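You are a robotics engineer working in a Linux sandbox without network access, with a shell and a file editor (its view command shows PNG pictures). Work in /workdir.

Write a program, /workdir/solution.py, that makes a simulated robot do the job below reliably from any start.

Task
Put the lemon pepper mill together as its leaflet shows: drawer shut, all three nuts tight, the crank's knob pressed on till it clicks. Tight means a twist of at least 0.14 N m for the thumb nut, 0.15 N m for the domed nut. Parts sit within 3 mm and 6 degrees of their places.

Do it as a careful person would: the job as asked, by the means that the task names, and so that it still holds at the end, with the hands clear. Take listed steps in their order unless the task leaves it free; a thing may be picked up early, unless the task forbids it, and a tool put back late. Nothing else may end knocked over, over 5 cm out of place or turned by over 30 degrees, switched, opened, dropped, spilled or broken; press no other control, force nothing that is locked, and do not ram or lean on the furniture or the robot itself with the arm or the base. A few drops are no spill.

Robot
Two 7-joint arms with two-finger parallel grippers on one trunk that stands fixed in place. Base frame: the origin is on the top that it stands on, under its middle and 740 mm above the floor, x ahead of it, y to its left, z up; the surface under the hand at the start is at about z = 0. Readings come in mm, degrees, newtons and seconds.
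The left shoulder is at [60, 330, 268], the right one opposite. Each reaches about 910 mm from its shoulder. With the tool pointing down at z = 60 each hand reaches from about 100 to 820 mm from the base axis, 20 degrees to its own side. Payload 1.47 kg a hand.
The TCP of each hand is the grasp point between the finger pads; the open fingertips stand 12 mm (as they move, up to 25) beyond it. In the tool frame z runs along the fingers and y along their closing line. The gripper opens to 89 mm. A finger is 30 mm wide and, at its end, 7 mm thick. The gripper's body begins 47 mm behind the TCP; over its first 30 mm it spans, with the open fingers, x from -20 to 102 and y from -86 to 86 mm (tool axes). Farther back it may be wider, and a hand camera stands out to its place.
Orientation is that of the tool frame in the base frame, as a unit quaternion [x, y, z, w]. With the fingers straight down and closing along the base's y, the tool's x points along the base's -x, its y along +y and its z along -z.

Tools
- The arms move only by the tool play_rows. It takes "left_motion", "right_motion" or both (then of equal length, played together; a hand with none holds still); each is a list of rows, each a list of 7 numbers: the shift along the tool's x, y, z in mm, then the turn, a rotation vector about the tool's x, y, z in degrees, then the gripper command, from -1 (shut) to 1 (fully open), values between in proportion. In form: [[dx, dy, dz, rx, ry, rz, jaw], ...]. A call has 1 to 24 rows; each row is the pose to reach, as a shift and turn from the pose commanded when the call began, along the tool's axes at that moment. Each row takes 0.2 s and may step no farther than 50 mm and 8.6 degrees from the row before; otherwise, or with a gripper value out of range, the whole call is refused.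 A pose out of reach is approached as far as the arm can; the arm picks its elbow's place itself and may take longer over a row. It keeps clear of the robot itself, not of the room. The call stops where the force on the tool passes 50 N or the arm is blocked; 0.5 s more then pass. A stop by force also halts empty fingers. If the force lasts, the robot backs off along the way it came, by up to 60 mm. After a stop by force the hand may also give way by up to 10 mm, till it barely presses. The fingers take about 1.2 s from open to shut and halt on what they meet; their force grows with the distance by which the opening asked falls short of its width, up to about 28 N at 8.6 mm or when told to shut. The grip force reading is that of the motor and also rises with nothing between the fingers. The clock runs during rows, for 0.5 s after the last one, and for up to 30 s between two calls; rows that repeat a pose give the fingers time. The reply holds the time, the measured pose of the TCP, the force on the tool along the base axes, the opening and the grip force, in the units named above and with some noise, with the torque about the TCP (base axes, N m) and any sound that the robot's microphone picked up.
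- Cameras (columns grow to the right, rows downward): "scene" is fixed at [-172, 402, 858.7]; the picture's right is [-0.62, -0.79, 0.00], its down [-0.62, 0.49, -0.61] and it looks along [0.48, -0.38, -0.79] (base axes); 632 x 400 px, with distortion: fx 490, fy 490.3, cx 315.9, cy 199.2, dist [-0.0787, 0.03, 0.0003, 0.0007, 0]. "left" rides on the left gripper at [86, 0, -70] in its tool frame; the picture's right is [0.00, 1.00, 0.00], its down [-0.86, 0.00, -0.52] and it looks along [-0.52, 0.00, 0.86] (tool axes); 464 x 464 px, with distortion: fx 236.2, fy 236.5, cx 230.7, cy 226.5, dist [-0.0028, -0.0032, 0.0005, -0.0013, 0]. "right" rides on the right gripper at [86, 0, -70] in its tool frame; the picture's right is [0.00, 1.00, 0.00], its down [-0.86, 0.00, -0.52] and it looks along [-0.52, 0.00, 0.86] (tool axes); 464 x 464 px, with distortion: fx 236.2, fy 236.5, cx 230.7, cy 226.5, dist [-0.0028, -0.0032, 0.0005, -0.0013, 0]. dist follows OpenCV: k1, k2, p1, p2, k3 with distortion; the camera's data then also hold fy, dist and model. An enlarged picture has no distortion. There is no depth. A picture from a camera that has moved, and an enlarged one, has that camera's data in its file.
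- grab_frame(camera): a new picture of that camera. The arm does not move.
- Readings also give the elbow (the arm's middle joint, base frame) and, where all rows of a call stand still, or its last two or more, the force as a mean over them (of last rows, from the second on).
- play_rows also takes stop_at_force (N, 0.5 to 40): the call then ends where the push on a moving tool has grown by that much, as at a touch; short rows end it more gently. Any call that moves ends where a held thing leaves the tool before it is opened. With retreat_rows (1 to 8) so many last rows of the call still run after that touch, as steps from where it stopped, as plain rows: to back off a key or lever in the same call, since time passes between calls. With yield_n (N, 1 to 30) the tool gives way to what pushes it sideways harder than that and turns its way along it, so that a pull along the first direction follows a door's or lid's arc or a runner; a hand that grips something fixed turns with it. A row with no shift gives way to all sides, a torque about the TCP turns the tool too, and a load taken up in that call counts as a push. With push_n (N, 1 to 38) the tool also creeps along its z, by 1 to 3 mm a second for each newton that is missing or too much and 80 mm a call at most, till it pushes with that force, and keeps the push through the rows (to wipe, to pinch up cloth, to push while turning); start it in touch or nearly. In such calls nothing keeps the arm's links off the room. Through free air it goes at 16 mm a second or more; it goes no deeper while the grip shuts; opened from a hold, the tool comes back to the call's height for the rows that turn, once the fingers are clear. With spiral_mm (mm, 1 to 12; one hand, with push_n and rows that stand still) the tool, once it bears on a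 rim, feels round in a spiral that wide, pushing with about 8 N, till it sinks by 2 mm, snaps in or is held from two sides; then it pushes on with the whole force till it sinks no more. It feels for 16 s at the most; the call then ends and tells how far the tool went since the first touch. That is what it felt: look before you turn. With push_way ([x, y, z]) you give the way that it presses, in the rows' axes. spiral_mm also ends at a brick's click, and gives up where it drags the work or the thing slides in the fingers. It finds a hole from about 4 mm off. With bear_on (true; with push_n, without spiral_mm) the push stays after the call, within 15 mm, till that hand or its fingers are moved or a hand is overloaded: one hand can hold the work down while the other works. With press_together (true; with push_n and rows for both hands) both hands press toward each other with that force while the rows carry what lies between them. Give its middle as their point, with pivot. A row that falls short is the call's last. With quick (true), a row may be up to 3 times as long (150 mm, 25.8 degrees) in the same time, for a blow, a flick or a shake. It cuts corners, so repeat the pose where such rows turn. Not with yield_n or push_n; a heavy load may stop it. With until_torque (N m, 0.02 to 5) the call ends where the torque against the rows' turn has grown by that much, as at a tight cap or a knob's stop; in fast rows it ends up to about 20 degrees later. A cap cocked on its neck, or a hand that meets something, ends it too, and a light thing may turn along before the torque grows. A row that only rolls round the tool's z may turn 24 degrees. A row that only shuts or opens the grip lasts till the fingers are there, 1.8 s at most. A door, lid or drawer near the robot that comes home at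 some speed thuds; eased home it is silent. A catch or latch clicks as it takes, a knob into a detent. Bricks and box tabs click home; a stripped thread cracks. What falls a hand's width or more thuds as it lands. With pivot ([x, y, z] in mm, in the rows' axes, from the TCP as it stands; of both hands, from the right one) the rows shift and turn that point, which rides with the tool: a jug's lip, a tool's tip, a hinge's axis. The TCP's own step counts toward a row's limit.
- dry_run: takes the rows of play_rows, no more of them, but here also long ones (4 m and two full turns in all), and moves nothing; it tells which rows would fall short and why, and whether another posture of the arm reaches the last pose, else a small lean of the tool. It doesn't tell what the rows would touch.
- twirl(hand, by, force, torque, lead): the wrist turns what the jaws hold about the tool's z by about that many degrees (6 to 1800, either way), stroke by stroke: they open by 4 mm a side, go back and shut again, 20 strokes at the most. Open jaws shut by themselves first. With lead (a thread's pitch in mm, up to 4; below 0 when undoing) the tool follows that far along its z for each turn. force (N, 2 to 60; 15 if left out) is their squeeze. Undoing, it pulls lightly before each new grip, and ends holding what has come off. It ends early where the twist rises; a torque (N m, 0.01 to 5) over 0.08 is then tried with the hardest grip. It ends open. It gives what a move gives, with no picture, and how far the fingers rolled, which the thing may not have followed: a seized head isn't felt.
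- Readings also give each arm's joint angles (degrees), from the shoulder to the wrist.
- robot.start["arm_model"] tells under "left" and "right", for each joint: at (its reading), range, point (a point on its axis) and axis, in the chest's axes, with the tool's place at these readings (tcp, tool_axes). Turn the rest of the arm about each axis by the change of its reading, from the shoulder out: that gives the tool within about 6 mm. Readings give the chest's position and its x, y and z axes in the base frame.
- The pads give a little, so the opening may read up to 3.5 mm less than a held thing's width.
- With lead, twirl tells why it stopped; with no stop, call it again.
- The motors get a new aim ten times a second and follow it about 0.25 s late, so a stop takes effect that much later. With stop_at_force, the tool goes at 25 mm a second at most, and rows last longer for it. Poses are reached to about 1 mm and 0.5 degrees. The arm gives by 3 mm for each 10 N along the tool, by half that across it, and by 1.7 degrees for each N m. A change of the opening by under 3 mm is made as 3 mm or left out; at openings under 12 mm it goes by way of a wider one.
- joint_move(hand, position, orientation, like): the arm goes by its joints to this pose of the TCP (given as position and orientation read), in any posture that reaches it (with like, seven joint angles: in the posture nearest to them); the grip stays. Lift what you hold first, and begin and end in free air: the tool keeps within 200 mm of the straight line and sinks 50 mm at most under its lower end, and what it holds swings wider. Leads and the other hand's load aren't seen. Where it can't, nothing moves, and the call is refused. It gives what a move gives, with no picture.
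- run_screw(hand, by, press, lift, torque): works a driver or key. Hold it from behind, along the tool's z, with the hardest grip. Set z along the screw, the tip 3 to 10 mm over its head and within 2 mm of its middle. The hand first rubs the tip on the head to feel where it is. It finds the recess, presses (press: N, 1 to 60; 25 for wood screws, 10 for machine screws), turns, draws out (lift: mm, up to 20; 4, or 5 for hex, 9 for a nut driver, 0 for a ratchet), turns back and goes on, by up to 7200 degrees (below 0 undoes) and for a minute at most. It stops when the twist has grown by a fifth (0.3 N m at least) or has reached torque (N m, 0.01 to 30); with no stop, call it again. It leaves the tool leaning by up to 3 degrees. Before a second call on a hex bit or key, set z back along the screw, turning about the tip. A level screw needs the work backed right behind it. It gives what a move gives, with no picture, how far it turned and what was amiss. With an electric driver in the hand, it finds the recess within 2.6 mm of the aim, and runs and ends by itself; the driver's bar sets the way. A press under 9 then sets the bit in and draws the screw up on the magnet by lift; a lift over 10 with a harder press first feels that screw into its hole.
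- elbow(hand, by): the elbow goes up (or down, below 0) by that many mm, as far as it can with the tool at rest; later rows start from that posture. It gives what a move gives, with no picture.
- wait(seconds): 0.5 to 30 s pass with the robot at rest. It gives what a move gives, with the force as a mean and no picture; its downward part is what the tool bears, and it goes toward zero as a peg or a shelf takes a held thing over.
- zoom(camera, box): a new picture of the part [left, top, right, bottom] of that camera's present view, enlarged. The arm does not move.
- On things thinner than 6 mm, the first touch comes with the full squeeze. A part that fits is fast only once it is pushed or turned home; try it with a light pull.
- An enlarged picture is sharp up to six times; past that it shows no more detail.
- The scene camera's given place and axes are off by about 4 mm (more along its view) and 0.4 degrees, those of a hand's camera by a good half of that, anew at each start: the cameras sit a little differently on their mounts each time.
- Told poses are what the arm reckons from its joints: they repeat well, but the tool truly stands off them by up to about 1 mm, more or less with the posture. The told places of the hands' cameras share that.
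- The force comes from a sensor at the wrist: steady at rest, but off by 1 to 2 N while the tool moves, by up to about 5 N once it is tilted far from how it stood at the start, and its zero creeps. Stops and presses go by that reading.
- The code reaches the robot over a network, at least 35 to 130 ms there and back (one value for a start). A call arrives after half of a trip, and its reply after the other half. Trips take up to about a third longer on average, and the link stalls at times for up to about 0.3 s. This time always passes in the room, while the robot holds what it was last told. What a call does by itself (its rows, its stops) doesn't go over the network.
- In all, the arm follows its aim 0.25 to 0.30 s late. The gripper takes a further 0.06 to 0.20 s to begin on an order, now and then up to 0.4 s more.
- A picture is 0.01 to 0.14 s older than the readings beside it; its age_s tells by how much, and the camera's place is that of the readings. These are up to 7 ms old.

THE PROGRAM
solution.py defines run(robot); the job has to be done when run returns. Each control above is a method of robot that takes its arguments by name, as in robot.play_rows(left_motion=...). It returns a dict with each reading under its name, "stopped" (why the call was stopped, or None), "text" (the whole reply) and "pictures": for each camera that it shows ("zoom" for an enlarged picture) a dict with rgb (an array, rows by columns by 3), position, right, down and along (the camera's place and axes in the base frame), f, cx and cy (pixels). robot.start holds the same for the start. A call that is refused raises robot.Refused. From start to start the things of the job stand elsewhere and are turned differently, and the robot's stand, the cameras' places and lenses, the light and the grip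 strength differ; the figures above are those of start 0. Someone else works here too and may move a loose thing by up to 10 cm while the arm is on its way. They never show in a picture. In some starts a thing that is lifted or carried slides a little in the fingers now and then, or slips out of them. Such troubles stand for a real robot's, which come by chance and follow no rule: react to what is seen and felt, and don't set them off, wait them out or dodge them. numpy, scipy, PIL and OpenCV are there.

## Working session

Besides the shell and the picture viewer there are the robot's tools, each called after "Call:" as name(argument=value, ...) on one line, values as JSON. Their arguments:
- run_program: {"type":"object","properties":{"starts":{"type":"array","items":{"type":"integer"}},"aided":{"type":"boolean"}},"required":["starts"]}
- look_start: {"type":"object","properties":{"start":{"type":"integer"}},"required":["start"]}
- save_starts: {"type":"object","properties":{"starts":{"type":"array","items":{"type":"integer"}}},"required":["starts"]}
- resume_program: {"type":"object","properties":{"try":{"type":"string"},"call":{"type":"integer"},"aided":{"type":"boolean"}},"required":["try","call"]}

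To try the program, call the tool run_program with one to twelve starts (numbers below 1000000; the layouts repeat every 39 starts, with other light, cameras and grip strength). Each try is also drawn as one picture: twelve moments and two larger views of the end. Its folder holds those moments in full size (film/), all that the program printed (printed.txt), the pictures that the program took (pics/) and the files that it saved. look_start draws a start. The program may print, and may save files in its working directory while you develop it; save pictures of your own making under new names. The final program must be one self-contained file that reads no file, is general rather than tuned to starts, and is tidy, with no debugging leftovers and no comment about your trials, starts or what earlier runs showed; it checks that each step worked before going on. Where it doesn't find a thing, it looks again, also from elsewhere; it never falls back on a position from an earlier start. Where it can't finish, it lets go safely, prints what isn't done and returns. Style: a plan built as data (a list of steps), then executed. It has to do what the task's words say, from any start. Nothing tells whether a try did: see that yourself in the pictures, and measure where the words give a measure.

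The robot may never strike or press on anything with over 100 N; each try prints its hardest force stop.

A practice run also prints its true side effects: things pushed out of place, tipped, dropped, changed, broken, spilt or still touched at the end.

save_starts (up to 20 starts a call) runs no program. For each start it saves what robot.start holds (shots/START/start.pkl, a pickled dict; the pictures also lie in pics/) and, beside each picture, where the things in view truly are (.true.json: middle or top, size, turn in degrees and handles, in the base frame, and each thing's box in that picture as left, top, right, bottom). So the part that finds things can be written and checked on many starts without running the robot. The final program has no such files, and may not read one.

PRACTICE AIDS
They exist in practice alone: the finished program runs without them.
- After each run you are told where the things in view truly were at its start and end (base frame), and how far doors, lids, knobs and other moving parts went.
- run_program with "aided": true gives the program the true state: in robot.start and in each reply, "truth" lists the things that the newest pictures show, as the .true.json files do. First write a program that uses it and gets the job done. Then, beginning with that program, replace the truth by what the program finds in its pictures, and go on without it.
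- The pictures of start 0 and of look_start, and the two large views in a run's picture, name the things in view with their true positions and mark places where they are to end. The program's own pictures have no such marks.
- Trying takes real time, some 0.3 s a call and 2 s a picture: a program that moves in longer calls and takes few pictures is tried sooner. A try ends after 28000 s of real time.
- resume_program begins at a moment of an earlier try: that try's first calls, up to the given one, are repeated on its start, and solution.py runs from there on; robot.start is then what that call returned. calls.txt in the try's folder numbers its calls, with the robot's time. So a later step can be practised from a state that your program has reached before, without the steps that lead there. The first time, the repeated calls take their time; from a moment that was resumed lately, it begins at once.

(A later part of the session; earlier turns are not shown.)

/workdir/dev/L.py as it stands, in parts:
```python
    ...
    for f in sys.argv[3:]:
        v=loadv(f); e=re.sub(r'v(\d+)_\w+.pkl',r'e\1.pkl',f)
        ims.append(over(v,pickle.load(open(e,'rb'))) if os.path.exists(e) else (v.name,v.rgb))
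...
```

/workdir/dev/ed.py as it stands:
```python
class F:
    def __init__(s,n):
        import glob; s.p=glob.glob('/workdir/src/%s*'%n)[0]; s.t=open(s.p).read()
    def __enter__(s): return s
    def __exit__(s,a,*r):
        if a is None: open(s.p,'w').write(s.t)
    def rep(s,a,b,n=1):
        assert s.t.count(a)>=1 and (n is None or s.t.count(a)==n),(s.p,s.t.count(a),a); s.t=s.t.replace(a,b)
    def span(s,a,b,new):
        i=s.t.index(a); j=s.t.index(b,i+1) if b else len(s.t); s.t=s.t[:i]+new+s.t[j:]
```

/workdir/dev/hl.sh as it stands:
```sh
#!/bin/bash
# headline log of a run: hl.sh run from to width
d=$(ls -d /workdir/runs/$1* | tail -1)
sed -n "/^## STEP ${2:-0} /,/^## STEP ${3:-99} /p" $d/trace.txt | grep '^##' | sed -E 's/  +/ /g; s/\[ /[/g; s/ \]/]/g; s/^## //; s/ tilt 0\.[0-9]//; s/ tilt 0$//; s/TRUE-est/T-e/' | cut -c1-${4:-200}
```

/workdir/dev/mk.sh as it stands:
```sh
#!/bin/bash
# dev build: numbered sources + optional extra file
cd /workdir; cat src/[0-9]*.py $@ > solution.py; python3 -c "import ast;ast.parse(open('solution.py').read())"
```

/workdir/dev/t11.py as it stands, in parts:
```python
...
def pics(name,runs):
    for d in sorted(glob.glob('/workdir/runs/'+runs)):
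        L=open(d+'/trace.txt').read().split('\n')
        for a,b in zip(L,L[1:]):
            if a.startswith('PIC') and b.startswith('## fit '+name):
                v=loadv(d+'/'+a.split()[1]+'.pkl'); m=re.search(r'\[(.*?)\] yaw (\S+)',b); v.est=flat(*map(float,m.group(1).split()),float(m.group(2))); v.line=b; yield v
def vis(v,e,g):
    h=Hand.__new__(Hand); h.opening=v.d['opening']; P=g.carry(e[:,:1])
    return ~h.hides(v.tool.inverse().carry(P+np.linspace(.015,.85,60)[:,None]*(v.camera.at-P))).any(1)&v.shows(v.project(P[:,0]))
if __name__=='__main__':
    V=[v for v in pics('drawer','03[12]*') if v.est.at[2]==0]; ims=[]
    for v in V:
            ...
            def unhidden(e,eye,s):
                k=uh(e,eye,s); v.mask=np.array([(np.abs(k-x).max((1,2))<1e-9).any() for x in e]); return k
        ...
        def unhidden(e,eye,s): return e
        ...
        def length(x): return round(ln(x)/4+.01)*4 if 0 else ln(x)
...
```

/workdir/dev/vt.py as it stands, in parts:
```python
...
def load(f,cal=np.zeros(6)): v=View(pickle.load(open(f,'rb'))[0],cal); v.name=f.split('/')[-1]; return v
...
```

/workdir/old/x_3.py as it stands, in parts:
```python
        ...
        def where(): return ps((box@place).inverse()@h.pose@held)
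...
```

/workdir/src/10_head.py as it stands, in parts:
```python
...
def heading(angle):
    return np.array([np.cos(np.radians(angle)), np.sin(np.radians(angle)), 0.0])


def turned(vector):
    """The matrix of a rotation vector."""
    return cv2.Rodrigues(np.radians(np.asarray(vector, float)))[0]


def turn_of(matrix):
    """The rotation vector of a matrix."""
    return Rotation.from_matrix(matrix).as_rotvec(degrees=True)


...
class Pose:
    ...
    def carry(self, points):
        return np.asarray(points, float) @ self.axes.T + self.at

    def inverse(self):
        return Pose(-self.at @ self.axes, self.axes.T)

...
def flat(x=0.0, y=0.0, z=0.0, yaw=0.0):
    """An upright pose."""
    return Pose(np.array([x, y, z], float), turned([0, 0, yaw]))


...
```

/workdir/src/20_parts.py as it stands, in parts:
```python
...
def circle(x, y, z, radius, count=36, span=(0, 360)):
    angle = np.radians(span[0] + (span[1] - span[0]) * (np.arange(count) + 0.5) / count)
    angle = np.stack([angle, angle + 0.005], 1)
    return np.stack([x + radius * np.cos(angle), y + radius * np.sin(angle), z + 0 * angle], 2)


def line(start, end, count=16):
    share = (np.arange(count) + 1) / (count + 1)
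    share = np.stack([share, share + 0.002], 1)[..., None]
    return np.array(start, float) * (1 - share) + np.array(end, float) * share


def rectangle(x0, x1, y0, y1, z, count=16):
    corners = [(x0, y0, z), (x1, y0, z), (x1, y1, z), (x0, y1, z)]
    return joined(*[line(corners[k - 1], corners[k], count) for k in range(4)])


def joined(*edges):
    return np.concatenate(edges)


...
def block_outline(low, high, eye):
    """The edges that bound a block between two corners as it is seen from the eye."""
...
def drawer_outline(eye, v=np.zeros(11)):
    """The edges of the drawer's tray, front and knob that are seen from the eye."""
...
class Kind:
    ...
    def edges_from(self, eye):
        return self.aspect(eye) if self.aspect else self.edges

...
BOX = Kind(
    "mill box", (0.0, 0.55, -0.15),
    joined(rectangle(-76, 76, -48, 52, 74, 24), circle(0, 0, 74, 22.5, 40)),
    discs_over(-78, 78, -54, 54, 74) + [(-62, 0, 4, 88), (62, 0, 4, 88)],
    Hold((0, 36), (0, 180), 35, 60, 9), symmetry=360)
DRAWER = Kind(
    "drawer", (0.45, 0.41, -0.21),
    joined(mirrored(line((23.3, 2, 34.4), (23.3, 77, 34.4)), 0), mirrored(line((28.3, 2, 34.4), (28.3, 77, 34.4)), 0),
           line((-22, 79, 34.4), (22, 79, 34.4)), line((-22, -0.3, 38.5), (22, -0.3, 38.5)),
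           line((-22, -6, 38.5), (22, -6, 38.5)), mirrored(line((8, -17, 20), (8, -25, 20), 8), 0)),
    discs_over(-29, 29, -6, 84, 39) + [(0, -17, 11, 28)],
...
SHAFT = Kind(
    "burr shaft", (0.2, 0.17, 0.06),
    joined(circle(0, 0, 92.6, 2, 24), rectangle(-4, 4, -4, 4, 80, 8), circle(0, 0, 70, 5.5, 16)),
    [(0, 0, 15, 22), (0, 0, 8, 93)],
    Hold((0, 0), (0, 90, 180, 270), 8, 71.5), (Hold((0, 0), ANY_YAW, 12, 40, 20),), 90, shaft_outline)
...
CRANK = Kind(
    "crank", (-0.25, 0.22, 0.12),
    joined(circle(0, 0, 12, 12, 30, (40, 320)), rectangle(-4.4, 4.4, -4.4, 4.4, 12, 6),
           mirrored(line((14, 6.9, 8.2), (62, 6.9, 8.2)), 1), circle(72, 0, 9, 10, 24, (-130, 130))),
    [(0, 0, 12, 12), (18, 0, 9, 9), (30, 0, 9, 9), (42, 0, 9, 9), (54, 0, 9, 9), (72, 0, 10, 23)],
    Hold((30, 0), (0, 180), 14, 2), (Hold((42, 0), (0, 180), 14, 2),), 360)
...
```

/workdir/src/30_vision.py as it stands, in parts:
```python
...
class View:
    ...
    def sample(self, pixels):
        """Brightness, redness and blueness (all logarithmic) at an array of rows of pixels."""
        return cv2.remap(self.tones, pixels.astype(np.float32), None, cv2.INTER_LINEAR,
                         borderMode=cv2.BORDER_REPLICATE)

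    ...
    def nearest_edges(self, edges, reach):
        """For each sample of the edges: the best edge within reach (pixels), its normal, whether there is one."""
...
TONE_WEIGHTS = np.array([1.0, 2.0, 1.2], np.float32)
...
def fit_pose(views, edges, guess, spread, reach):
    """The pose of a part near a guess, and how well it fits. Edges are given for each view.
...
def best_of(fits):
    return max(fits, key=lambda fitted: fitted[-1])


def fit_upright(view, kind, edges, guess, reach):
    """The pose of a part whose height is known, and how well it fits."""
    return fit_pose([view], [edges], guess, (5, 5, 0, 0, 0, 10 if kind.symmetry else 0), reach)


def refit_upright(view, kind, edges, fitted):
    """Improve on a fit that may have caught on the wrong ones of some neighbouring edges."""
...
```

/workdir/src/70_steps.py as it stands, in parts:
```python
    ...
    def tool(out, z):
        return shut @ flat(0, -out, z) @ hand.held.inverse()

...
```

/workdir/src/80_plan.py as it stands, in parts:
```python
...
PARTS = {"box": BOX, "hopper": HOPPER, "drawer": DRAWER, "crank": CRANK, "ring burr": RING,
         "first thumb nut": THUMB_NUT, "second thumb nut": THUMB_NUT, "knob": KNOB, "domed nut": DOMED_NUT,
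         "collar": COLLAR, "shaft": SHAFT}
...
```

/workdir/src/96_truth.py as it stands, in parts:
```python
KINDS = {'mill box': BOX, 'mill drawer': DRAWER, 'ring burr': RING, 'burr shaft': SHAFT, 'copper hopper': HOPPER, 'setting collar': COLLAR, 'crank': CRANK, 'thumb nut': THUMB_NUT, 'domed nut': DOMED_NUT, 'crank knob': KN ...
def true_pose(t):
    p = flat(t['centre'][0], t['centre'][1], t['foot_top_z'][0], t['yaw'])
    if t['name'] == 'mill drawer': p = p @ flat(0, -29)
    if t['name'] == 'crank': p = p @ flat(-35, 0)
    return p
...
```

```bash
cd /workdir && cat > /tmp/t.py <<'EOF'
import pickle,glob
for r in sorted(glob.glob('/workdir/runs/0[0-3]*')):
  if '030_' in r: continue
  last=None
  for f in sorted(glob.glob(r+'/v*.pkl')):
    try: d=pickle.load(open(f,'rb'))
    except Exception as e: continue
    T={t['name']:t for t in d.get('truth') or []}
    if 'domed nut' in T and 'burr shaft' in T and 140<T['domed nut']['centre'][2]<160:
        a,b,c=T['domed nut'],T['burr shaft'],T.get('crank',{})
        s='rel %d z %s shaft %s tilt %s crank tilt %s'%((a['yaw']-b['yaw'])%360,a['foot_top_z'],b['foot_top_z'],b['tilt'],c.get('tilt'))
        if s!=last: print(r[-12:],f.split('/')[-1][:14],s)
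        last=s
EOF
python3 /tmp/t.py | head -70; grep -l -i "crack" runs/*/trace.txt runs/*/calls.txt runs/*/printed.txt; grep -h -i "sound" runs/032_start37/trace.txt | sed -E 's/.*\] //' | sort | uniq -c
```

```text
/024_start37 v001_x.pkl rel 34 z [143.0, 163.0] shaft [56.0, 149.0] tilt 0 crank tilt 7
/025_start37 v001_x.pkl rel 34 z [143.0, 163.0] shaft [56.0, 149.0] tilt 0 crank tilt 7
/025_start37 v002_xmeasure. rel 23 z [138.0, 159.0] shaft [56.0, 150.0] tilt 2 crank tilt 6
/026_start37 v001_xmeasure. rel 134 z [137.0, 159.0] shaft [56.0, 150.0] tilt 2 crank tilt 4
/026_start37 v003_x.pkl rel 135 z [138.0, 159.0] shaft [56.0, 150.0] tilt 2 crank tilt 4
/027_start37 v001_xcrank.pk rel 135 z [138.0, 159.0] shaft [56.0, 150.0] tilt 2 crank tilt 4
/027_start37 v005_x.pkl rel 134 z [137.0, 158.0] shaft [56.0, 150.0] tilt 2 crank tilt 5
/029_start37 v001_xcrank.pk rel 135 z [138.0, 159.0] shaft [56.0, 150.0] tilt 2 crank tilt 4
/029_start37 v005_x.pkl rel 135 z [137.0, 159.0] shaft [56.0, 150.0] tilt 3 crank tilt 6
/029_start37 v006_x.pkl rel 134 z [137.0, 159.0] shaft [56.0, 150.0] tilt 3 crank tilt 4
/032_start37 v080_sight.pkl rel 63 z [143.0, 163.0] shaft [56.0, 149.0] tilt 0 crank tilt 4
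/032_start37 v082_sight.pkl rel 47 z [137.0, 158.0] shaft [56.0, 150.0] tilt 2 crank tilt 3
/032_start37 v084_sight.pkl rel 293 z [137.0, 157.0] shaft [56.0, 149.0] tilt 0 crank tilt 0
/032_start37 v086_sight.pkl rel 292 z [137.0, 157.0] shaft [56.0, 149.0] tilt 0 crank tilt 0
/032_start37 v095_measure_c rel 293 z [137.0, 157.0] shaft [56.0, 149.0] tilt 0 crank tilt 0
/032_start37 v099_measure_c rel 292 z [137.0, 157.0] shaft [56.0, 149.0] tilt 0 crank tilt 0
/032_start37 v107_measure_c rel 293 z [137.0, 157.0] shaft [56.0, 149.0] tilt 0 crank tilt 0
/032_start37 v111_measure_c rel 292 z [137.0, 157.0] shaft [56.0, 149.0] tilt 0 crank tilt 0
/032_start37 v115_measure_c rel 293 z [137.0, 157.0] shaft [56.0, 149.0] tilt 0 crank tilt 0
/032_start37 v123_measure_c rel 292 z [137.0, 157.0] shaft [56.0, 149.0] tilt 0 crank tilt 0
/032_start37 v134_sight.pkl rel 292 z [137.0, 158.0] shaft [56.0, 149.0] tilt 2 crank tilt 2
/032_start37 v135_measure_c rel 293 z [137.0, 158.0] shaft [56.0, 150.0] tilt 3 crank tilt 3
/032_start37 v137_measure_c rel 293 z [137.0, 157.0] shaft [56.0, 149.0] tilt 1 crank tilt 1
```

```bash
cd /workdir && cat > /tmp/e2.py <<'EOF'
import sys; sys.path.insert(0,'/workdir/dev')
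from ed import F
with F('20') as f:
    f.span('def drawer_outline','def shaft_outline','''def drawer_outline(eye):
    """The edges of the drawer's tray, front and knob that are seen from the eye."""
    tray = joined(block_outline((-28.1, 0, 1), (28.1, 82.4, 34.9), eye), rectangle(-23.2, 23.2, 0, 78.3, 34.9))
    edges = [tray[tray[:, 0, 1] > 1], block_outline((-28.6, -5.9, 1), (28.6, -0.5, 39.3), eye)]
    if eye[1] > 0:
        edges.append(line((-24, -0.5, 39), (24, -0.5, 39), 10))
    if eye[1] > 83:
        edges.append(line((-24, 82.9, 34.4), (24, 82.9, 34.4), 10))
    if eye[1] < -50:
        edges.append(Pose(np.array([0, -25.2, 20]), turned([90, 0, 0])).carry(circle(0, 0, 0, 6, 16)))
    return unhidden(joined(*edges), eye,
                    lambda x, y, z: (abs(x) < 27.5) & (y > -5) & (y < 81.5) & (z < np.where(y < -1, 38, 33.5)))


''')
with F('30') as f:
    f.span('def refit_upright','def fit_mount','''def refit_upright(view, kind, edges, fitted):
    """Improve on a fit that may have caught on the wrong ones of some neighbouring edges."""
    for jump in (5.5, 2.0):
        if fitted[1] < 0.95:
            others = [fit_upright(view, kind, edges, fitted[0] @ flat(*jump * heading(way)), jump / 2)
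                      for way in range(0, 360, 90)]
            if best_of(others)[1] > fitted[1] + 0.03:
                fitted = best_of(others)
    return fitted


''')
with F('50') as f:
    f.span('    def rows(self, poses):','    def can_follow','''    def rows(self, poses):
        """The rows for these poses; their turns run on smoothly past half a turn."""
        back, last, rows = self.aim.inverse(), np.zeros(3), []
        for pose in poses:
            step = back @ pose
            turn = turn_of(step.axes)
            last = min([turn, turn * (1 - 360 / max(length(turn), 1e-9))], key=lambda way: length(way - last))
            rows.append([*map(float, step.at), *map(float, last), self.jaw])
        return {f"{self.side}_motion": rows}

''')
EOF
python3 /tmp/e2.py && dev/mk.sh && python3 dev/t11.py; sed -n 1,200p runs/032_start47/trace.txt | grep -c . ; dev/hl.sh 032_start47 12 99 330 | head -20
```

```text
0.96(-1.0) 0.77(-1.1) 0.96(-1.8) 0.96(-1.7) 0.85(-1.6) 0.98(-0.6) 0.85(6.6) 0.76(0.3) 0.96(-0.8) 0.83(-0.9) 0.97(-0.9) 0.96(-0.8) 0.80(-1.4) 0.98(-0.3) 0.98(-0.3) 0.70(-1.3) 0.92(-0.9) 0.76(-0.7) 0.91(-1.0) 0.91(-1.0) 0.82(-0.8) 0.91(-1.0) 0.82(-0.8) 0.83(-1.2) 0.83(-1.1) 0.86(-1.5) 0.76(-1.1) 0.74(-1.3) 0.98(-1.1) 0.77(-1.0) 0.96(-1.3) 0.97(-1.0) 0.67(-0.9) 0.81(5.9) 0.75(-0.5) 0.84(5.4) 0.80(-0.9) 0.83(-0.8) 0.84(5.6) 0.84(5.3) 0.74(-1.3) 0.83(5.9) 0.84(5.9) 0.80(-0.5) 
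200
STEP 12 set the crank on t: 932.2 cpu 21
take crank left (30, 0) lean 0 cost 1.6
fit crank [375.45 -95.76 0.] yaw -129.8 q 0.95 n 110 moved [-1.05 0.19 0.] -0.7 T-e [0.58 -0.04 0.] dyaw 0.8
fit crank [375.44 -96.21 0.] yaw -130.0 q 0.89 n 94 moved [-0.01 -0.46 0.] -0.2 T-e [1.06 0.03 0.] dyaw -0.0
DRY left 12 [365.77 83.67 152.9] yaw -117.9 stretch 343 roll -101 left hand would fall short: row 11, 12 (row 11: joint 2, 7 at its end (1 is at the shoulder); short by 2.0 mm and 20.0 degrees; another posture of the arm reaches the last pose)
TROUBLE set the crank on the arm cannot bring the crank to its place
fit crank [360.21 -120.23 0.] yaw -130.0 q 0.94 n 110 moved [0.21 -0.23 0.] -0.1 T-e [1.28 0.04 0.] dyaw 0.0
take crank left (30, 0) lean 0 cost 1.6
fit crank [360.07 -120.35 0.] yaw -130.0 q 0.98 n 110 moved [-0.15 -0.12 0.] 0.0 T-e [1.43 0.16 0.] dyaw 0.0
fit crank [359.81 -120.04 0.] yaw -130.1 q 0.73 n 94 moved [-0.25 0.31 0.] -0.1 T-e [0.69 -0.15 0.] dyaw 0.1
DRY left 12 [365.64 83.45 153.8] yaw -117.7 stretch 344 roll -101 left hand would fall short: row 11, 12 (row 11: joint 2, 7 at its end (1 is at the shoulder); short by 2.0 mm and 20.0 degrees; another posture of the arm reaches the last pose)
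TROUBLE set the crank on the arm cannot bring the crank to its place
fit crank [360.8 -119.84 0.] yaw -130.0 q 0.95 n 110 moved [0.8 0.16 0.] 0.1 T-e [0.69 -0.35 0.] dyaw 0.0
take crank left (30, 0) lean 0 cost 1.6
fit crank [360.63 -120.11 0.] yaw -130.1 q 0.96 n 110 moved [-0.18 -0.27 0.] -0.0 T-e [0.87 -0.08 0.] dyaw 0.1
fit crank [360.8 -120.42 0.] yaw -130.6 q 0.81 n 94 moved [0.17 -0.32 0.] -0.5 T-e [0.7 0.24 0.] dyaw 0.6
DRY left 12 [365.79 83.67 153.3] yaw -117.7 stretch 343 roll -101 left hand would fall short: row 11, 12 (row 11: joint 2, 7 at its end (1 is at the shoulder); short by 2.0 mm and 20.0 degrees; another posture of the arm reaches the last pose)
TROUBLE set the crank on the arm cannot bring the crank to its place
fit crank [360.02 -120. 0.] yaw -130.5 q 0.97 n 110 moved [0.02 0. 0.] 0.1 T-e [0.47 -0.19 0.] dyaw 0.5
take crank left (30, 0) lean 0 cost 1.6
```

```bash
cd /workdir && dev/hl.sh 032_start62 2 99 190 | grep -v DRY | head -90
```

```text
STEP 2 slide the drawer in t: 176.1 cpu 11
take drawer right (0, 19) lean 0 cost 2.1
fit drawer [144.29 223.25 0.] yaw -119.9 q 0.75 n 128 moved [-0.66 0.09 0.] 0.1 T-e [1.6 0.25 0.] dyaw -0.1
fit drawer [144.7 223.15 0.] yaw -119.9 q 0.70 n 128 moved [0.41 -0.1 0.] 0.0 T-e [1.19 -0.65 0.] dyaw -0.1
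fit box [341.17 -38.05 0.] yaw -118.2 q 1.00 n 110 moved [0.03 -0.1 0.] 0.1 T-e [0.83 0.05 0.] dyaw 0.2
fit drawer [215.69 29.1 117.46] yaw -118.7 q 0.38 n 128 moved [1.5 -1.3 0.01] -0.5 T-e [-0.29 0.51 -3.46] dyaw 0.7 tilt 2
TROUBLE slide the drawer in the drawer has slipped in the fingers
fit drawer [119.26 179.93 0.] yaw -88.1 q 0.88 n 128 moved [-0.74 -0.07 0.] 0.1 T-e [1.76 0.06 0.] dyaw 0.1
take drawer right (0, 19) lean 0 cost 1.7
fit drawer [119.27 180.1 0.] yaw -88.1 q 0.77 n 128 moved [0.02 0.17 0.] -0.0 T-e [1.74 -0.11 0.] dyaw 0.1
fit drawer [119.33 179.88 0.] yaw -88.0 q 0.66 n 128 moved [0.06 -0.22 0.] 0.1 T-e [1.69 0.11 0.] dyaw 0.0
fit box [341.33 -38.04 0.] yaw -118.2 q 0.98 n 110 moved [0.16 0.01 0.] -0.0 T-e [0.67 0.04 0.] dyaw 0.2
fit drawer [214.26 30.44 117.54] yaw -118.4 q 0.50 n 128 moved [0.42 -0. -0.] -0.2 T-e [1.38 -0.38 0.46] dyaw -0.6
TROUBLE slide the drawer in the drawer has slipped in the fingers
fit drawer [120.09 179.89 0.] yaw -58.4 q 0.77 n 128 moved [0.09 -0.11 0.] -0.0 T-e [1.32 0.74 0.] dyaw 0.4
take drawer right (0, 19) lean 0 cost 2.0
fit drawer [119.81 179.8 0.] yaw -58.4 q 0.80 n 128 moved [-0.28 -0.09 0.] -0.0 T-e [1.59 0.83 0.] dyaw 0.4
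fit drawer [119.63 180.38 0.] yaw -58.3 q 0.66 n 128 moved [-0.18 0.58 0.] 0.1 T-e [1.77 1.25 0.] dyaw 0.3
fit box [341.03 -37.89 0.] yaw -118.3 q 1.00 n 110 moved [-0.29 0.16 0.] -0.0 T-e [0.97 -0.11 0.] dyaw 0.3
fit drawer [214.19 30.27 117.22] yaw -118.2 q 0.52 n 128 moved [0.26 0.19 -0.] -0.1 T-e [1.2 -0.66 0.78] dyaw 0.2
TROUBLE slide the drawer in the drawer has slipped in the fingers
fit drawer [119.76 180.3 0.] yaw -88.2 q 0.80 n 128 moved [-0.24 0.3 0.] -0.1 T-e [1.26 0.68 0.] dyaw 0.2
take drawer right (0, 19) lean 0 cost 1.7
fit drawer [119.77 180.26 0.] yaw -88.2 q 0.82 n 128 moved [0.02 -0.04 0.] 0.0 T-e [1.24 0.73 0.] dyaw 0.2
fit drawer [119.6 180.39 0.] yaw -88.2 q 0.78 n 128 moved [-0.17 0.13 0.] 0.0 T-e [1.42 0.6 0.] dyaw 0.2
fit box [341.34 -37.91 0.] yaw -118.2 q 0.99 n 110 moved [0.3 -0.03 0.] 0.0 T-e [0.66 -0.09 0.] dyaw 0.2
fit drawer [213.84 30.25 118.44] yaw -118.2 q 0.64 n 128 moved [-0. -0.03 0.] 0.1 T-e [1.55 -0.63 0.56] dyaw 0.2
STEP 3 push the drawer shut t: 321.9 cpu 14
fit box [341.15 -37.87 0.] yaw -118.2 q 0.97 n 136 moved [-0.18 0.04 0.] 0.0 T-e [0.85 -0.13 0.] dyaw 0.2
drawer out -2.1275266540044697 True
STEP 4 set the ring burr in t: 349.5 cpu 14
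take ring burr left (0, 0) lean 0 cost 6.3
fit ring burr [325.89 318.15 0.] yaw 0.0 q 0.93 n 72 moved [-0.12 0.56 0.] 0.0 T-e [0.11 -0.15 0.] dyaw 0.0
fit ring burr [325.77 318.34 0.] yaw 0.0 q 0.90 n 72 moved [-0.12 0.19 0.] 0.0 T-e [0.23 -0.34 0.] dyaw 0.0
fit box [340.77 -37.88 0.] yaw -118.4 q 0.99 n 124 moved [-0.38 -0. 0.] -0.2 T-e [1.23 -0.12 0.] dyaw 0.4
fit ring burr [341.22 -37.85 118.9] yaw 76.8 q 0.92 n 72 moved [0.28 0.08 0.] 0.0 T-e [0.78 -0.15 0.1] dyaw 0.0
height -0.09731717736431023 True
fit ring burr [340.64 -38.29 56.] yaw 76.6 q 0.99 n 72 moved [0.02 0.34 0.] 0.0 T-e [1.36 0.29 0.] dyaw 0.0
STEP 5 set the shaft in t: 403.0 cpu 15
take shaft left (0, 0) lean 0 cost 1.4
fit shaft [382.83 320.08 0.] yaw -1.2 q 0.94 n 94 moved [0.61 0.34 0.] 1.9 T-e [0.17 0.92 0.] dyaw -2.8
fit shaft [382.64 320.12 0.] yaw -1.5 q 0.90 n 106 moved [-0.19 0.04 0.] -0.3 T-e [0.36 -0.12 0.] dyaw -0.5
TROUBLE set the shaft in the left hand was stopped: stopped in row 5 (left hand): the held thing left the tool; the commanded pose is now the measured one
find burr shaft [(0.78, [383.0, 318.0], -2)]
take shaft left (0, 0) lean 0 cost 1.3
fit shaft [382.57 318. 0.] yaw -6.0 q 0.93 n 94 moved [-0.13 0.05 0.] -3.8 T-e [0.43 1. 0.] dyaw 1.0
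fit shaft [382.02 317.2 0.] yaw -7.0 q 0.91 n 106 moved [-0.55 -0.8 0.] -1.0 T-e [0.98 0.8 0.] dyaw 1.0 tilt 1
fit box [341. -37.95 0.] yaw -118.4 q 1.00 n 96 moved [0.23 -0.07 0.] 0.0 T-e [1. -0.05 0.] dyaw 0.4
fit shaft [344. -38.83 128.6] yaw -27.7 q 0.62 n 104 moved [3.17 -1.45 -0.] 0.8 T-e [-2. 1.83 -3.6] dyaw 0.7
TROUBLE set the shaft in the shaft has slipped in the fingers
fit shaft [435.49 -180.11 0.] yaw -26.0 q 0.96 n 96 moved [0.49 -0.11 0.] 2.5 T-e [1.51 0.11 0.] dyaw -1.0
take shaft left (0, 0) lean 0 cost 1.3
fit shaft [435.53 -179.96 0.] yaw -29.6 q 0.99 n 94 moved [0.03 0.16 0.] -3.6 T-e [1.47 -0.04 0.] dyaw 2.6
fit shaft [435.69 -180.78 0.] yaw -29.5 q 0.99 n 108 moved [0.16 -0.82 0.] 0.1 T-e [1.31 0.78 0.] dyaw -0.5
fit box [340.62 -38.06 0.] yaw -118.4 q 1.00 n 96 moved [-0.38 -0.1 0.] -0.0 T-e [1.38 0.06 0.] dyaw 0.4
fit shaft [340.39 -38.01 128.7] yaw -28.4 q 0.97 n 88 moved [-0.39 0.18 0.] 0.1 T-e [1.61 0.01 0.3] dyaw -0.6
height 0.10038602006625297 True
fit shaft [340.73 -38.28 56.] yaw -27.3 q 0.95 n 92 moved [-0.24 0.18 0.] 1.1 T-e [0.27 0.28 0.] dyaw -1.7
STEP 6 set the hopper on t: 504.1 cpu 17
take hopper left (0, 0) lean 0 cost 1.6
fit hopper [349.41 179.61 0.] yaw 170.5 q 0.94 n 176 moved [0.5 0.16 0.] -0.2 T-e [0.59 0.39 0.] dyaw 0.5
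fit hopper [349.26 179.39 0.] yaw 170.5 q 0.87 n 173 moved [-0.15 -0.21 0.] -0.0 T-e [0.74 0.61 0.] dyaw 0.5
fit box [340.56 -38.25 0.] yaw -118.4 q 1.00 n 82 moved [-0.06 -0.19 0.] 0.0 T-e [1.44 0.25 0.] dyaw 0.4
fit hopper [342.53 -38.29 193.9] yaw -116.5 q 0.32 n 172 moved [1.3 -0.68 0.] 1.9 T-e [-0.53 1.29 -5.9] dyaw 1.5
TROUBLE set the hopper on the hopper has slipped in the fingers
fit hopper [405.23 -225.53 0.] yaw -145.0 q 0.94 n 176 moved [0.23 -0.53 0.] 3.4 T-e [0.77 0.53 0.] dyaw 0.0
take hopper left (0, 0) lean 0 cost 1.5
fit hopper [405.14 -225.21 0.] yaw -145.0 q 0.91 n 176 moved [-0.09 0.32 0.] 0.1 T-e [0.86 0.21 0.] dyaw -0.0
fit hopper [404.73 -225.05 0.] yaw -145.0 q 0.89 n 172 moved [-0.42 0.16 0.] 0.0 T-e [1.27 0.05 0.] dyaw -0.0
fit box [340.99 -38.34 0.] yaw -118.4 q 1.00 n 77 moved [0.44 -0.09 0.] -0.0 T-e [1.01 0.34 0.] dyaw 0.4
fit hopper [340.57 -38.69 194.1] yaw -118.4 q 0.77 n 172 moved [-0.18 0.01 -0.] 0.0 T-e [0.43 0.69 -1.1] dyaw 0.4
height 0.8040619127450697 True
fit hopper [341.63 -38.3 74.] yaw -118.6 q 0.91 n 128 moved [-0.03 0.62 0.] -0.2 T-e [0.37 0.3 0.] dyaw 0.6
STEP 7 set the first thumb nut on t: 585.7 cpu 19
take first thumb nut left (0, 0) lean 0 cost 3.1
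fit first thumb nut [352.2 98.24 0.] yaw 0.0 q 0.95 n 56 moved [0.51 -1.01 0.] 0.0 T-e [-0.2 0.76 0.] dyaw 0.0
fit first thumb nut [352.27 98.16 0.] yaw 0.0 q 1.00 n 56 moved [0.08 -0.08 0.] 0.0 T-e [-0.27 0.84 0.] dyaw 0.0
fit box [340.86 -38.17 0.] yaw -118.4 q 1.00 n 85 moved [-0.14 0.17 0.] 0.0 T-e [1.14 0.17 0.] dyaw 0.4
fit first thumb nut [311.42 -92.72 133.2] yaw -178.5 q 1.00 n 56 moved [-0.32 0.16 0.] 0.0 T-e [0.58 -0.28 -0.2] dyaw 0.0
height 2.500743493555831 True
height -0.7990971737983728 True
fit first thumb nut [309.92 -91.93 84.] yaw -178.4 q 0.95 n 56 moved [-0.35 -0.88 0.] 0.0 T-e [1.08 -0.07 0.] dyaw 0.0
STEP 8 tighten the first thumb nut t: 633.0 cpu 20
fit first thumb nut [309.8 -91.75 84.] yaw -178.4 q 0.98 n 56 moved [-0.12 0.19 0.] 0.0 T-e [1.2 -0.25 0.] dyaw 0.0
wrench first thumb nut 40.0 0.24 0.0
fit first thumb nut [309.26 -91.99 78.] yaw -178.4 q 0.95 n 56 moved [-0.54 -0.24 0.] 0.0 T-e [0.74 -0.01 0.] dyaw 0.0
STEP 9 set the second thumb nut on t: 789.8 cpu 20
TROUBLE set the second thumb nut on no hand can get at the second thumb nut
TROUBLE set the second thumb nut on no hand can get at the second thumb nut
TROUBLE set the second thumb nut on no hand can get at the second thumb nut
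```

```bash
cd /workdir && cat > /tmp/e3.py <<'EOF'
import sys; sys.path.insert(0,'/workdir/dev')
from ed import F
with F('20') as f:
    f.rep('''    if eye[1] > 0:
        edges.append(line((-24, -0.5, 39), (24, -0.5, 39), 10))
    if eye[1] > 83:
        edges.append(line((-24, 82.9, 34.4), (24, 82.9, 34.4), 10))
''','')
with F('30') as f:
    f.rep('''        return spot + offset[:, None] * normal, normal, found
''','''        return spot + offset[:, None] * normal, normal, found

    def contrast_across(self, edges):
        """How much the picture differs between the two sides of the edges."""
        spot, normal, found = self.nearest_edges(edges, 2.0)
        sides = self.sample(spot[:, None] + [[-4], [4]] * normal[:, None])
        return float(np.mean(found * np.minimum(0.8, np.linalg.norm((sides[:, 0] - sides[:, 1]) * TONE_WEIGHTS, axis=1))))
''')
    f.span('def refit_upright','def fit_mount','''def refit_upright(view, kind, edges, fitted):
    """Improve on a fit that may have caught on the wrong ones of some neighbouring edges."""
    def worth(trial):
        return trial[1] * view.contrast_across(trial[0].carry(edges)) * (1.06 if trial is fitted else 1)

    for jump in (5.5, 2.0):
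        fitted = max([fitted] + [fit_upright(view, kind, edges, fitted[0] @ flat(*jump * heading(way)), jump / 2)
                                 for way in range(0, 360, 90)], key=worth)
    return fitted


''')
EOF
python3 /tmp/e3.py && dev/mk.sh && python3 dev/t11.py; cat > dev/t12.py <<'EOF'
exec(open('/workdir/dev/t11.py').read().split("if __name__=='__main__':\n    V")[0])
import time
for name,kind in PARTS.items():
    if kind is DRAWER: continue
    n=0;t0=time.time()
    for v in pics(name+' ',sys.argv[1]):
        if 'sight' not in v.name: continue
        f='/workdir/runs/'+re.sub(r'v(\d+)_\w+',r'e\1',v.name)+'.pkl'
        e=v.est.inverse().carry(pickle.load(open(f,'rb')))
        a=fit_upright(v,kind,e,v.est,2); b=refit_upright(v,kind,e,a); n+=1
        if length(a[0].at-b[0].at)>.4: print(v.name,'%.2f %.2f'%(a[1],b[1]),b[0].at-a[0].at,v.line.split('TRUE')[-1])
    print(name,n,(time.time()-t0)/max(n,1))
EOF
python3 dev/t12.py '03[12]*'
```

```text
0.96(-1.0) 0.77(-1.1) 0.96(-1.8) 0.96(-1.7) 0.85(-1.6) 0.98(-0.6) 0.89(0.4) 0.81(0.3) 0.96(-0.8) 0.83(-0.9) 0.97(-0.9) 0.96(-0.8) 0.80(-1.4) 0.98(-0.3) 0.98(-0.3) 0.70(-1.3) 0.89(-0.9) 0.76(-0.7) 0.91(-1.0) 0.91(-1.0) 0.82(-0.8) 0.91(-1.0) 0.82(-0.8) 0.83(-1.2) 0.83(-1.1) 0.86(-1.5) 0.76(-1.1) 0.74(-1.3) 0.98(-1.1) 0.77(-1.0) 0.96(-1.3) 0.97(-1.0) 0.67(-0.9) 0.89(-0.5) 0.87(-0.5) 0.89(-1.0) 0.92(-0.9) 0.91(-0.8) 0.92(-0.7) 0.92(-1.0) 0.83(-1.3) 0.91(-0.5) 0.92(-0.4) 0.85(-0.5) 
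032_start45/v022_sight 0.68 0.94 [ 0.3  -1.37  0.  ] -est [-0.14  0.    0.  ] dyaw -0.3 tilt 0
032_start45/v023_sight 0.65 0.99 [ 0.14 -2.13  0.  ] -est [-0.91 -0.58  0.  ] dyaw -0.4 tilt 0
032_start45/v024_sight 0.68 0.99 [ 1.25 -0.61  0.  ] -est [0.89 0.8  0.  ] dyaw 0.0 tilt 0
box 33 0.03505935090960878
032_start62/v066_sight 0.33 0.34 [2.9  5.76 0.  ] -est [-0.53  1.29 -5.9 ] dyaw 1.5 tilt 0
hopper 20 0.05253355503082276
crank 33 0.0452598441730846
ring burr 16 0.0374467670917511
first thumb nut 18 0.03666936026679145
second thumb nut 12 0.03742659091949463
knob 4 0.03723764419555664
domed nut 20 0.0466865062713623
collar 8 0.038773298263549805
shaft 27 0.05145681345904315
```

```bash
cd /workdir && cat > dev/t13.py <<'EOF'
exec(open('/workdir/dev/t11.py').read().split("if __name__=='__main__':\n    V")[0])
for name,kind in PARTS.items():
    if kind is BOX: continue
    prev=None
    for v in pics(name+' ',sys.argv[1]):
        if 'sight' not in v.name: continue
        holding=abs(v.d['opening']-kind.hold.width)<4
        if holding and v.est.at[2]==0: prev=v; continue
        if not holding or v.est.at[2]<100 or (kind in (SHAFT,CRANK) and length((v.tool.inverse()@v.est).at-(prev.tool.inverse()@prev.est).at)>10): continue
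        held=prev.tool.inverse()@prev.est
        g=v.tool@held
        e=kind.edges_from(g.inverse().carry(v.camera.at)); e=e[vis(v,e,g)]
        out=[]
        for w in (prev,v):
            tilt=3 if kind.symmetry>90 else 0
            p,q=best_of([fit_pose([w],[held.carry(e)],w.tool@flat(z=s),(1,.5,3,0,tilt,1 if kind.symmetry else 0),2.5) for s in (0,3,6,9)])
            d=w.tool.inverse()@p; out.append('%s %s q%.2f'%(d.carry(held.at)-held.at,turn_of(d.axes)[1:],q))
        t=min([true_pose(t) for t in v.d['truth'] if KINDS.get(t['name']) is kind],key=lambda t:length(t.at-g.at))
        print(name[:9],v.name[:16],*out,'T-e',t.at-(p@held).at)
EOF
python3 dev/t13.py '03[12]*' | sed -E 's/  +/ /g'
```

```text
hopper 031_start37/v051 [ 0.07 -0.01 -0.05] [ 0.07 -0.03] q0.87 [ 0.13 -0.01 -0.04] [ 0.12 -0.11] q0.87 T-e [ 0.24 0.1 -0.34]
hopper 032_start37/v049 [ 0.13 -0.01 -0.1 ] [ 0.1 -0.02] q0.87 [ 0.22 0.01 -0.07] [ 0.19 -0.04] q0.84 T-e [-0.28 0.26 -0.17]
hopper 032_start47/v047 [ 0.18 0.02 -0.11] [0.17 0.02] q0.87 [ 0.18 0.02 -0.14] [ 0.1 -0.17] q0.82 T-e [-0.84 0.1 -0.44]
hopper 032_start62/v066 [-0.01 -0.01 0.05] [ 0.03 -0. ] q0.87 [ 0.14 -0.01 6.26] [-0.16 -3.42] q0.88 T-e [0.86 0.69 0.26]
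hopper 032_start62/v071 [-0.04 0.01 0.29] [ 0.21 -0.05] q0.85 [-0.1 -0.01 0.31] [ 0.18 -0.17] q0.83 T-e [ 0.44 0.19 -0.49]
drawer 031_start37/v035 [0.82 0. 0.32] [ 0.04 -0.03] q0.82 [0.86 0.08 0.41] [ 0.06 -0.16] q0.86 T-e [ 0.38 -0.12 -0.24]
drawer 032_start37/v028 [-0.14 -0.1 0.33] [-0.14 -0.11] q0.85 [-0.09 -0.19 0.28] [ 0.1 -0.14] q0.88 T-e [0.85 0.28 0.09]
drawer 032_start37/v033 [1.45 0.02 0.46] [-0. -0.02] q0.84 [ 1.45 -0.06 0.48] [0.07 0.01] q0.85 T-e [ 1.16 -0.1 0.35]
drawer 032_start45/v049 [2.13 0.02 0.58] [-0.76 0. ] q0.45 [ 6.06 -0.22 0.16] [-0.1 -0.32] q0.80 T-e [ 0.3 -0.06 0.34]
drawer 032_start47/v028 [-0.2 0.17 0.48] [-0.26 0.22] q0.79 [-0.2 0.2 0.56] [-0.14 0.23] q0.79 T-e [-0.7 -1.41 -0.22]
drawer 032_start62/v026 [0.85 0. 0.15] [ 0.01 -0.04] q0.88 [0.4 0.08 0.41] [-1.94 -0.17] q0.85 T-e [ 0.79 -0.23 -2.84]
drawer 032_start62/v031 [ 0.89 -0.01 -0.12] [-0.05 0.03] q0.85 [ 0.9 -0.14 -0.16] [-0.01 0.17] q0.85 T-e [0.53 0.19 0.1 ]
drawer 032_start62/v036 [ 0.83 -0.06 0.01] [-0.06 0.06] q0.83 [ 0.88 -0.21 0.06] [0.09 0.12] q0.86 T-e [ 0.29 -0.05 0.54]
drawer 032_start62/v041 [0.78 0. 0.1 ] [-0.07 0. ] q0.92 [0.85 0. 0.11] [ 0.05 -0.14] q0.83 T-e [ 0.86 -0.08 0.44]
crank 032_start37/v073 [-0. 0. -0.] [-0.02 0.05] q0.84 [-0.19 -0.05 0.03] [-0.21 0.19] q0.86 T-e [-0.34 -0.97 -0.07]
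ring burr 031_start37/v040 [ 0.06 -0. -0.05] [0. 0.] q0.85 [ 0.03 -0.01 0.06] [0. 0.] q0.81 T-e [-0.39 -0.68 -0.74]
ring burr 032_start37/v038 [ 0.3 -0.03 -0.25] [0. 0.] q0.88 [ 0.18 -0. -0.18] [0. 0.] q0.67 T-e [ 0.12 -0.22 -0.58]
ring burr 032_start47/v033 [ 0.09 0.01 -0.08] [0. 0.] q0.90 [-0.11 0.01 0.03] [0. 0.] q0.75 T-e [0.18 0.66 0.33]
ring burr 032_start62/v046 [ 0.07 0. -0.08] [0. 0.] q0.92 [-0.04 0.02 -0.07] [0. 0.] q0.92 T-e [ 0.8 -0.19 0.13]
first thu 032_start37/v054 [ 0.4 -0.01 -0.41] [0. 0.] q1.00 [ 0.18 -0.04 -0.17] [0. 0.] q1.00 T-e [ 0.23 -0.51 -0.67]
first thu 032_start47/v052 [ 0. 0. -0.] [0. 0.] q1.00 [-0.01 0.05 0.02] [0. 0.] q0.98 T-e [-0.52 0.18 -0.28]
first thu 032_start62/v076 [ 0.69 0.02 -0.71] [0. 0.] q1.00 [ 0.71 0.04 -0.68] [0. 0.] q1.00 T-e [ 0.77 0.46 -0.98]
second th 032_start37/v061 [ 0.21 -0.01 -0.22] [0. 0.] q1.00 [ 0.27 -0.02 -0.26] [0. 0.] q0.98 T-e [-0.28 -0.69 -0.56]
second th 032_start47/v059 [ 0.33 -0. -0.35] [0. 0.] q1.00 [ 0.28 0. -0.26] [0. 0.] q1.00 T-e [-0.01 0.69 -0.16]
knob 032_start37/v133 [-0.16 0.02 0.16] [0. 0.] q0.90 [ 0.03 -0.02 0.01] [0. 0.] q0.90 T-e [-0.12 -0.29 0.41]
domed nut 032_start37/v079 [-0.47 0.09 0.57] [0. 0.] q0.83 [-0.36 0.02 0.4 ] [0. 0.] q0.88 T-e [ 0.53 -0.53 0.2 ]
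collar 032_start37/v068 [ 0.08 -0. -0.09] [0. 0.] q1.00 [ 0.15 -0.03 -0.11] [0. 0.] q0.95 T-e [ 0.05 0.16 -0.3 ]
collar 032_start47/v066 [-0.18 0.01 0.2 ] [0. 0.] q0.97 [-0.19 -0.03 0.21] [0. 0.] q0.94 T-e [-0.91 0.18 0.51]
shaft 032_start37/v044 [-0.33 -0.01 0.33] [0. 0.14] q0.98 [-0.05 -0.08 0.11] [ 0. -1.19] q1.00 T-e [ 0.12 -0.06 0.31]
shaft 032_start47/v042 [ 0.13 -0.01 -0.15] [-0. 0.06] q1.00 [ 0.14 -0.01 -0.17] [0. 0.01] q1.00 T-e [-0.37 0.36 -0.37]
shaft 032_start62/v056 [-0.66 -0.09 0.7 ] [-0. -0.3] q0.92 [-0.06 -0.07 4.22] [-0. -1.11] q0.94 T-e [1.28 0.19 0.12]
shaft 032_start62/v061 [-0.57 -0.01 0.53] [ 0. -0.27] q0.99 [-0.18 -0.04 0.25] [0. 0.02] q0.98 T-e [ 1.76 -0.02 0.45]
```

```bash
cd /workdir && sed -i 's/tilt=3 if kind.symmetry>90 else 0/tilt=3/' dev/t13.py && python3 dev/t13.py '03[12]*' | sed -E 's/  +/ /g' | grep -v '^hopper\|^drawer'
```

```text
crank 032_start37/v073 [-0. 0. -0.] [-0.02 0.05] q0.84 [-0.19 -0.05 0.03] [-0.21 0.19] q0.86 T-e [-0.34 -0.97 -0.07]
ring burr 031_start37/v040 [-0.21 -0. 0.13] [-0.37 -0. ] q0.86 [-0.43 -0.05 0.39] [-0.39 -0. ] q0.83 T-e [-0.12 -1.05 -0.41]
ring burr 032_start37/v038 [ 0.14 -0.02 -0.14] [-0.2 -0. ] q0.88 [ 0.15 -0. -0.16] [-0.02 -0. ] q0.67 T-e [ 0.14 -0.25 -0.56]
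ring burr 032_start47/v033 [-0.03 0.01 0. ] [-0.15 -0. ] q0.90 [-0.11 0.01 0.03] [-0. -0.] q0.75 T-e [0.19 0.66 0.33]
ring burr 032_start62/v046 [-0.05 0. 0. ] [-0.1 0. ] q0.92 [-0.24 0.02 0.06] [-0.23 0. ] q0.92 T-e [ 0.9 -0.36 0.26]
first thu 032_start37/v054 [ 0.38 -0.01 -0.39] [-0.02 0. ] q1.00 [ 0.36 -0.04 -0.3 ] [ 0.2 -0. ] q1.00 T-e [ 0.24 -0.33 -0.8 ]
first thu 032_start47/v052 [ 0.14 -0. -0.1 ] [ 0.16 -0. ] q1.00 [ 0.3 0.04 -0.2 ] [0.38 0. ] q0.98 T-e [-0.81 0.24 -0.5 ]
first thu 032_start62/v076 [ 0.55 0.02 -0.61] [-0.16 0. ] q1.00 [ 0.63 0.04 -0.63] [-0.09 0. ] q1.00 T-e [ 0.75 0.39 -0.93]
second th 032_start37/v061 [ 0.52 -0.02 -0.44] [ 0.31 -0. ] q1.00 [ 0.41 -0.02 -0.36] [ 0.17 -0. ] q0.98 T-e [-0.32 -0.55 -0.66]
second th 032_start47/v059 [ 0.36 -0. -0.38] [ 0.01 -0. ] q1.00 [ 0.24 0. -0.23] [-0.05 -0. ] q1.00 T-e [ 0.03 0.68 -0.13]
knob 032_start37/v133 [-0.14 0.02 0.18] [0.17 0. ] q0.90 [ 0.04 -0.01 0.04] [ 0.15 -0. ] q0.90 T-e [-0.11 -0.28 0.44]
domed nut 032_start37/v079 [-0.27 0.07 0.46] [0.54 0. ] q0.85 [-0.28 0.02 0.36] [ 0.29 -0. ] q0.87 T-e [ 0.48 -0.46 0.16]
collar 032_start37/v068 [ 0.43 -0.02 -0.36] [0.31 0. ] q1.00 [ 0.61 -0.04 -0.46] [ 0.52 -0. ] q0.95 T-e [-0.25 0.52 -0.66]
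collar 032_start47/v066 [-0.11 0.01 0.14] [ 0.08 -0. ] q0.97 [-0.07 -0.03 0.12] [ 0.15 -0. ] q0.95 T-e [-0.99 0.09 0.42]
shaft 032_start37/v044 [-0.17 -0.01 0.68] [0.34 0.14] q1.00 [-0.07 -0.07 0.17] [ 0.03 -1.06] q1.00 T-e [ 0.12 -0.08 0.37]
shaft 032_start47/v042 [ 0.4 -0.01 0.59] [0.65 0.04] q1.00 [0.48 0. 0.76] [0.82 0.04] q1.00 T-e [-0.54 0.06 0.56]
shaft 032_start62/v056 [ 0.19 -0.11 1.66] [ 1.29 -0.65] q0.94 [ 0.52 -0.1 5.26] [ 1.12 -1.41] q0.86 T-e [0.74 0.43 1.15]
shaft 032_start62/v061 [-0.39 -0.01 0.81] [ 0.32 -0.3 ] q0.99 [ 0.41 -0.05 1.38] [ 1.2 -0.2] q0.92 T-e [1.24 0.24 1.58]
```

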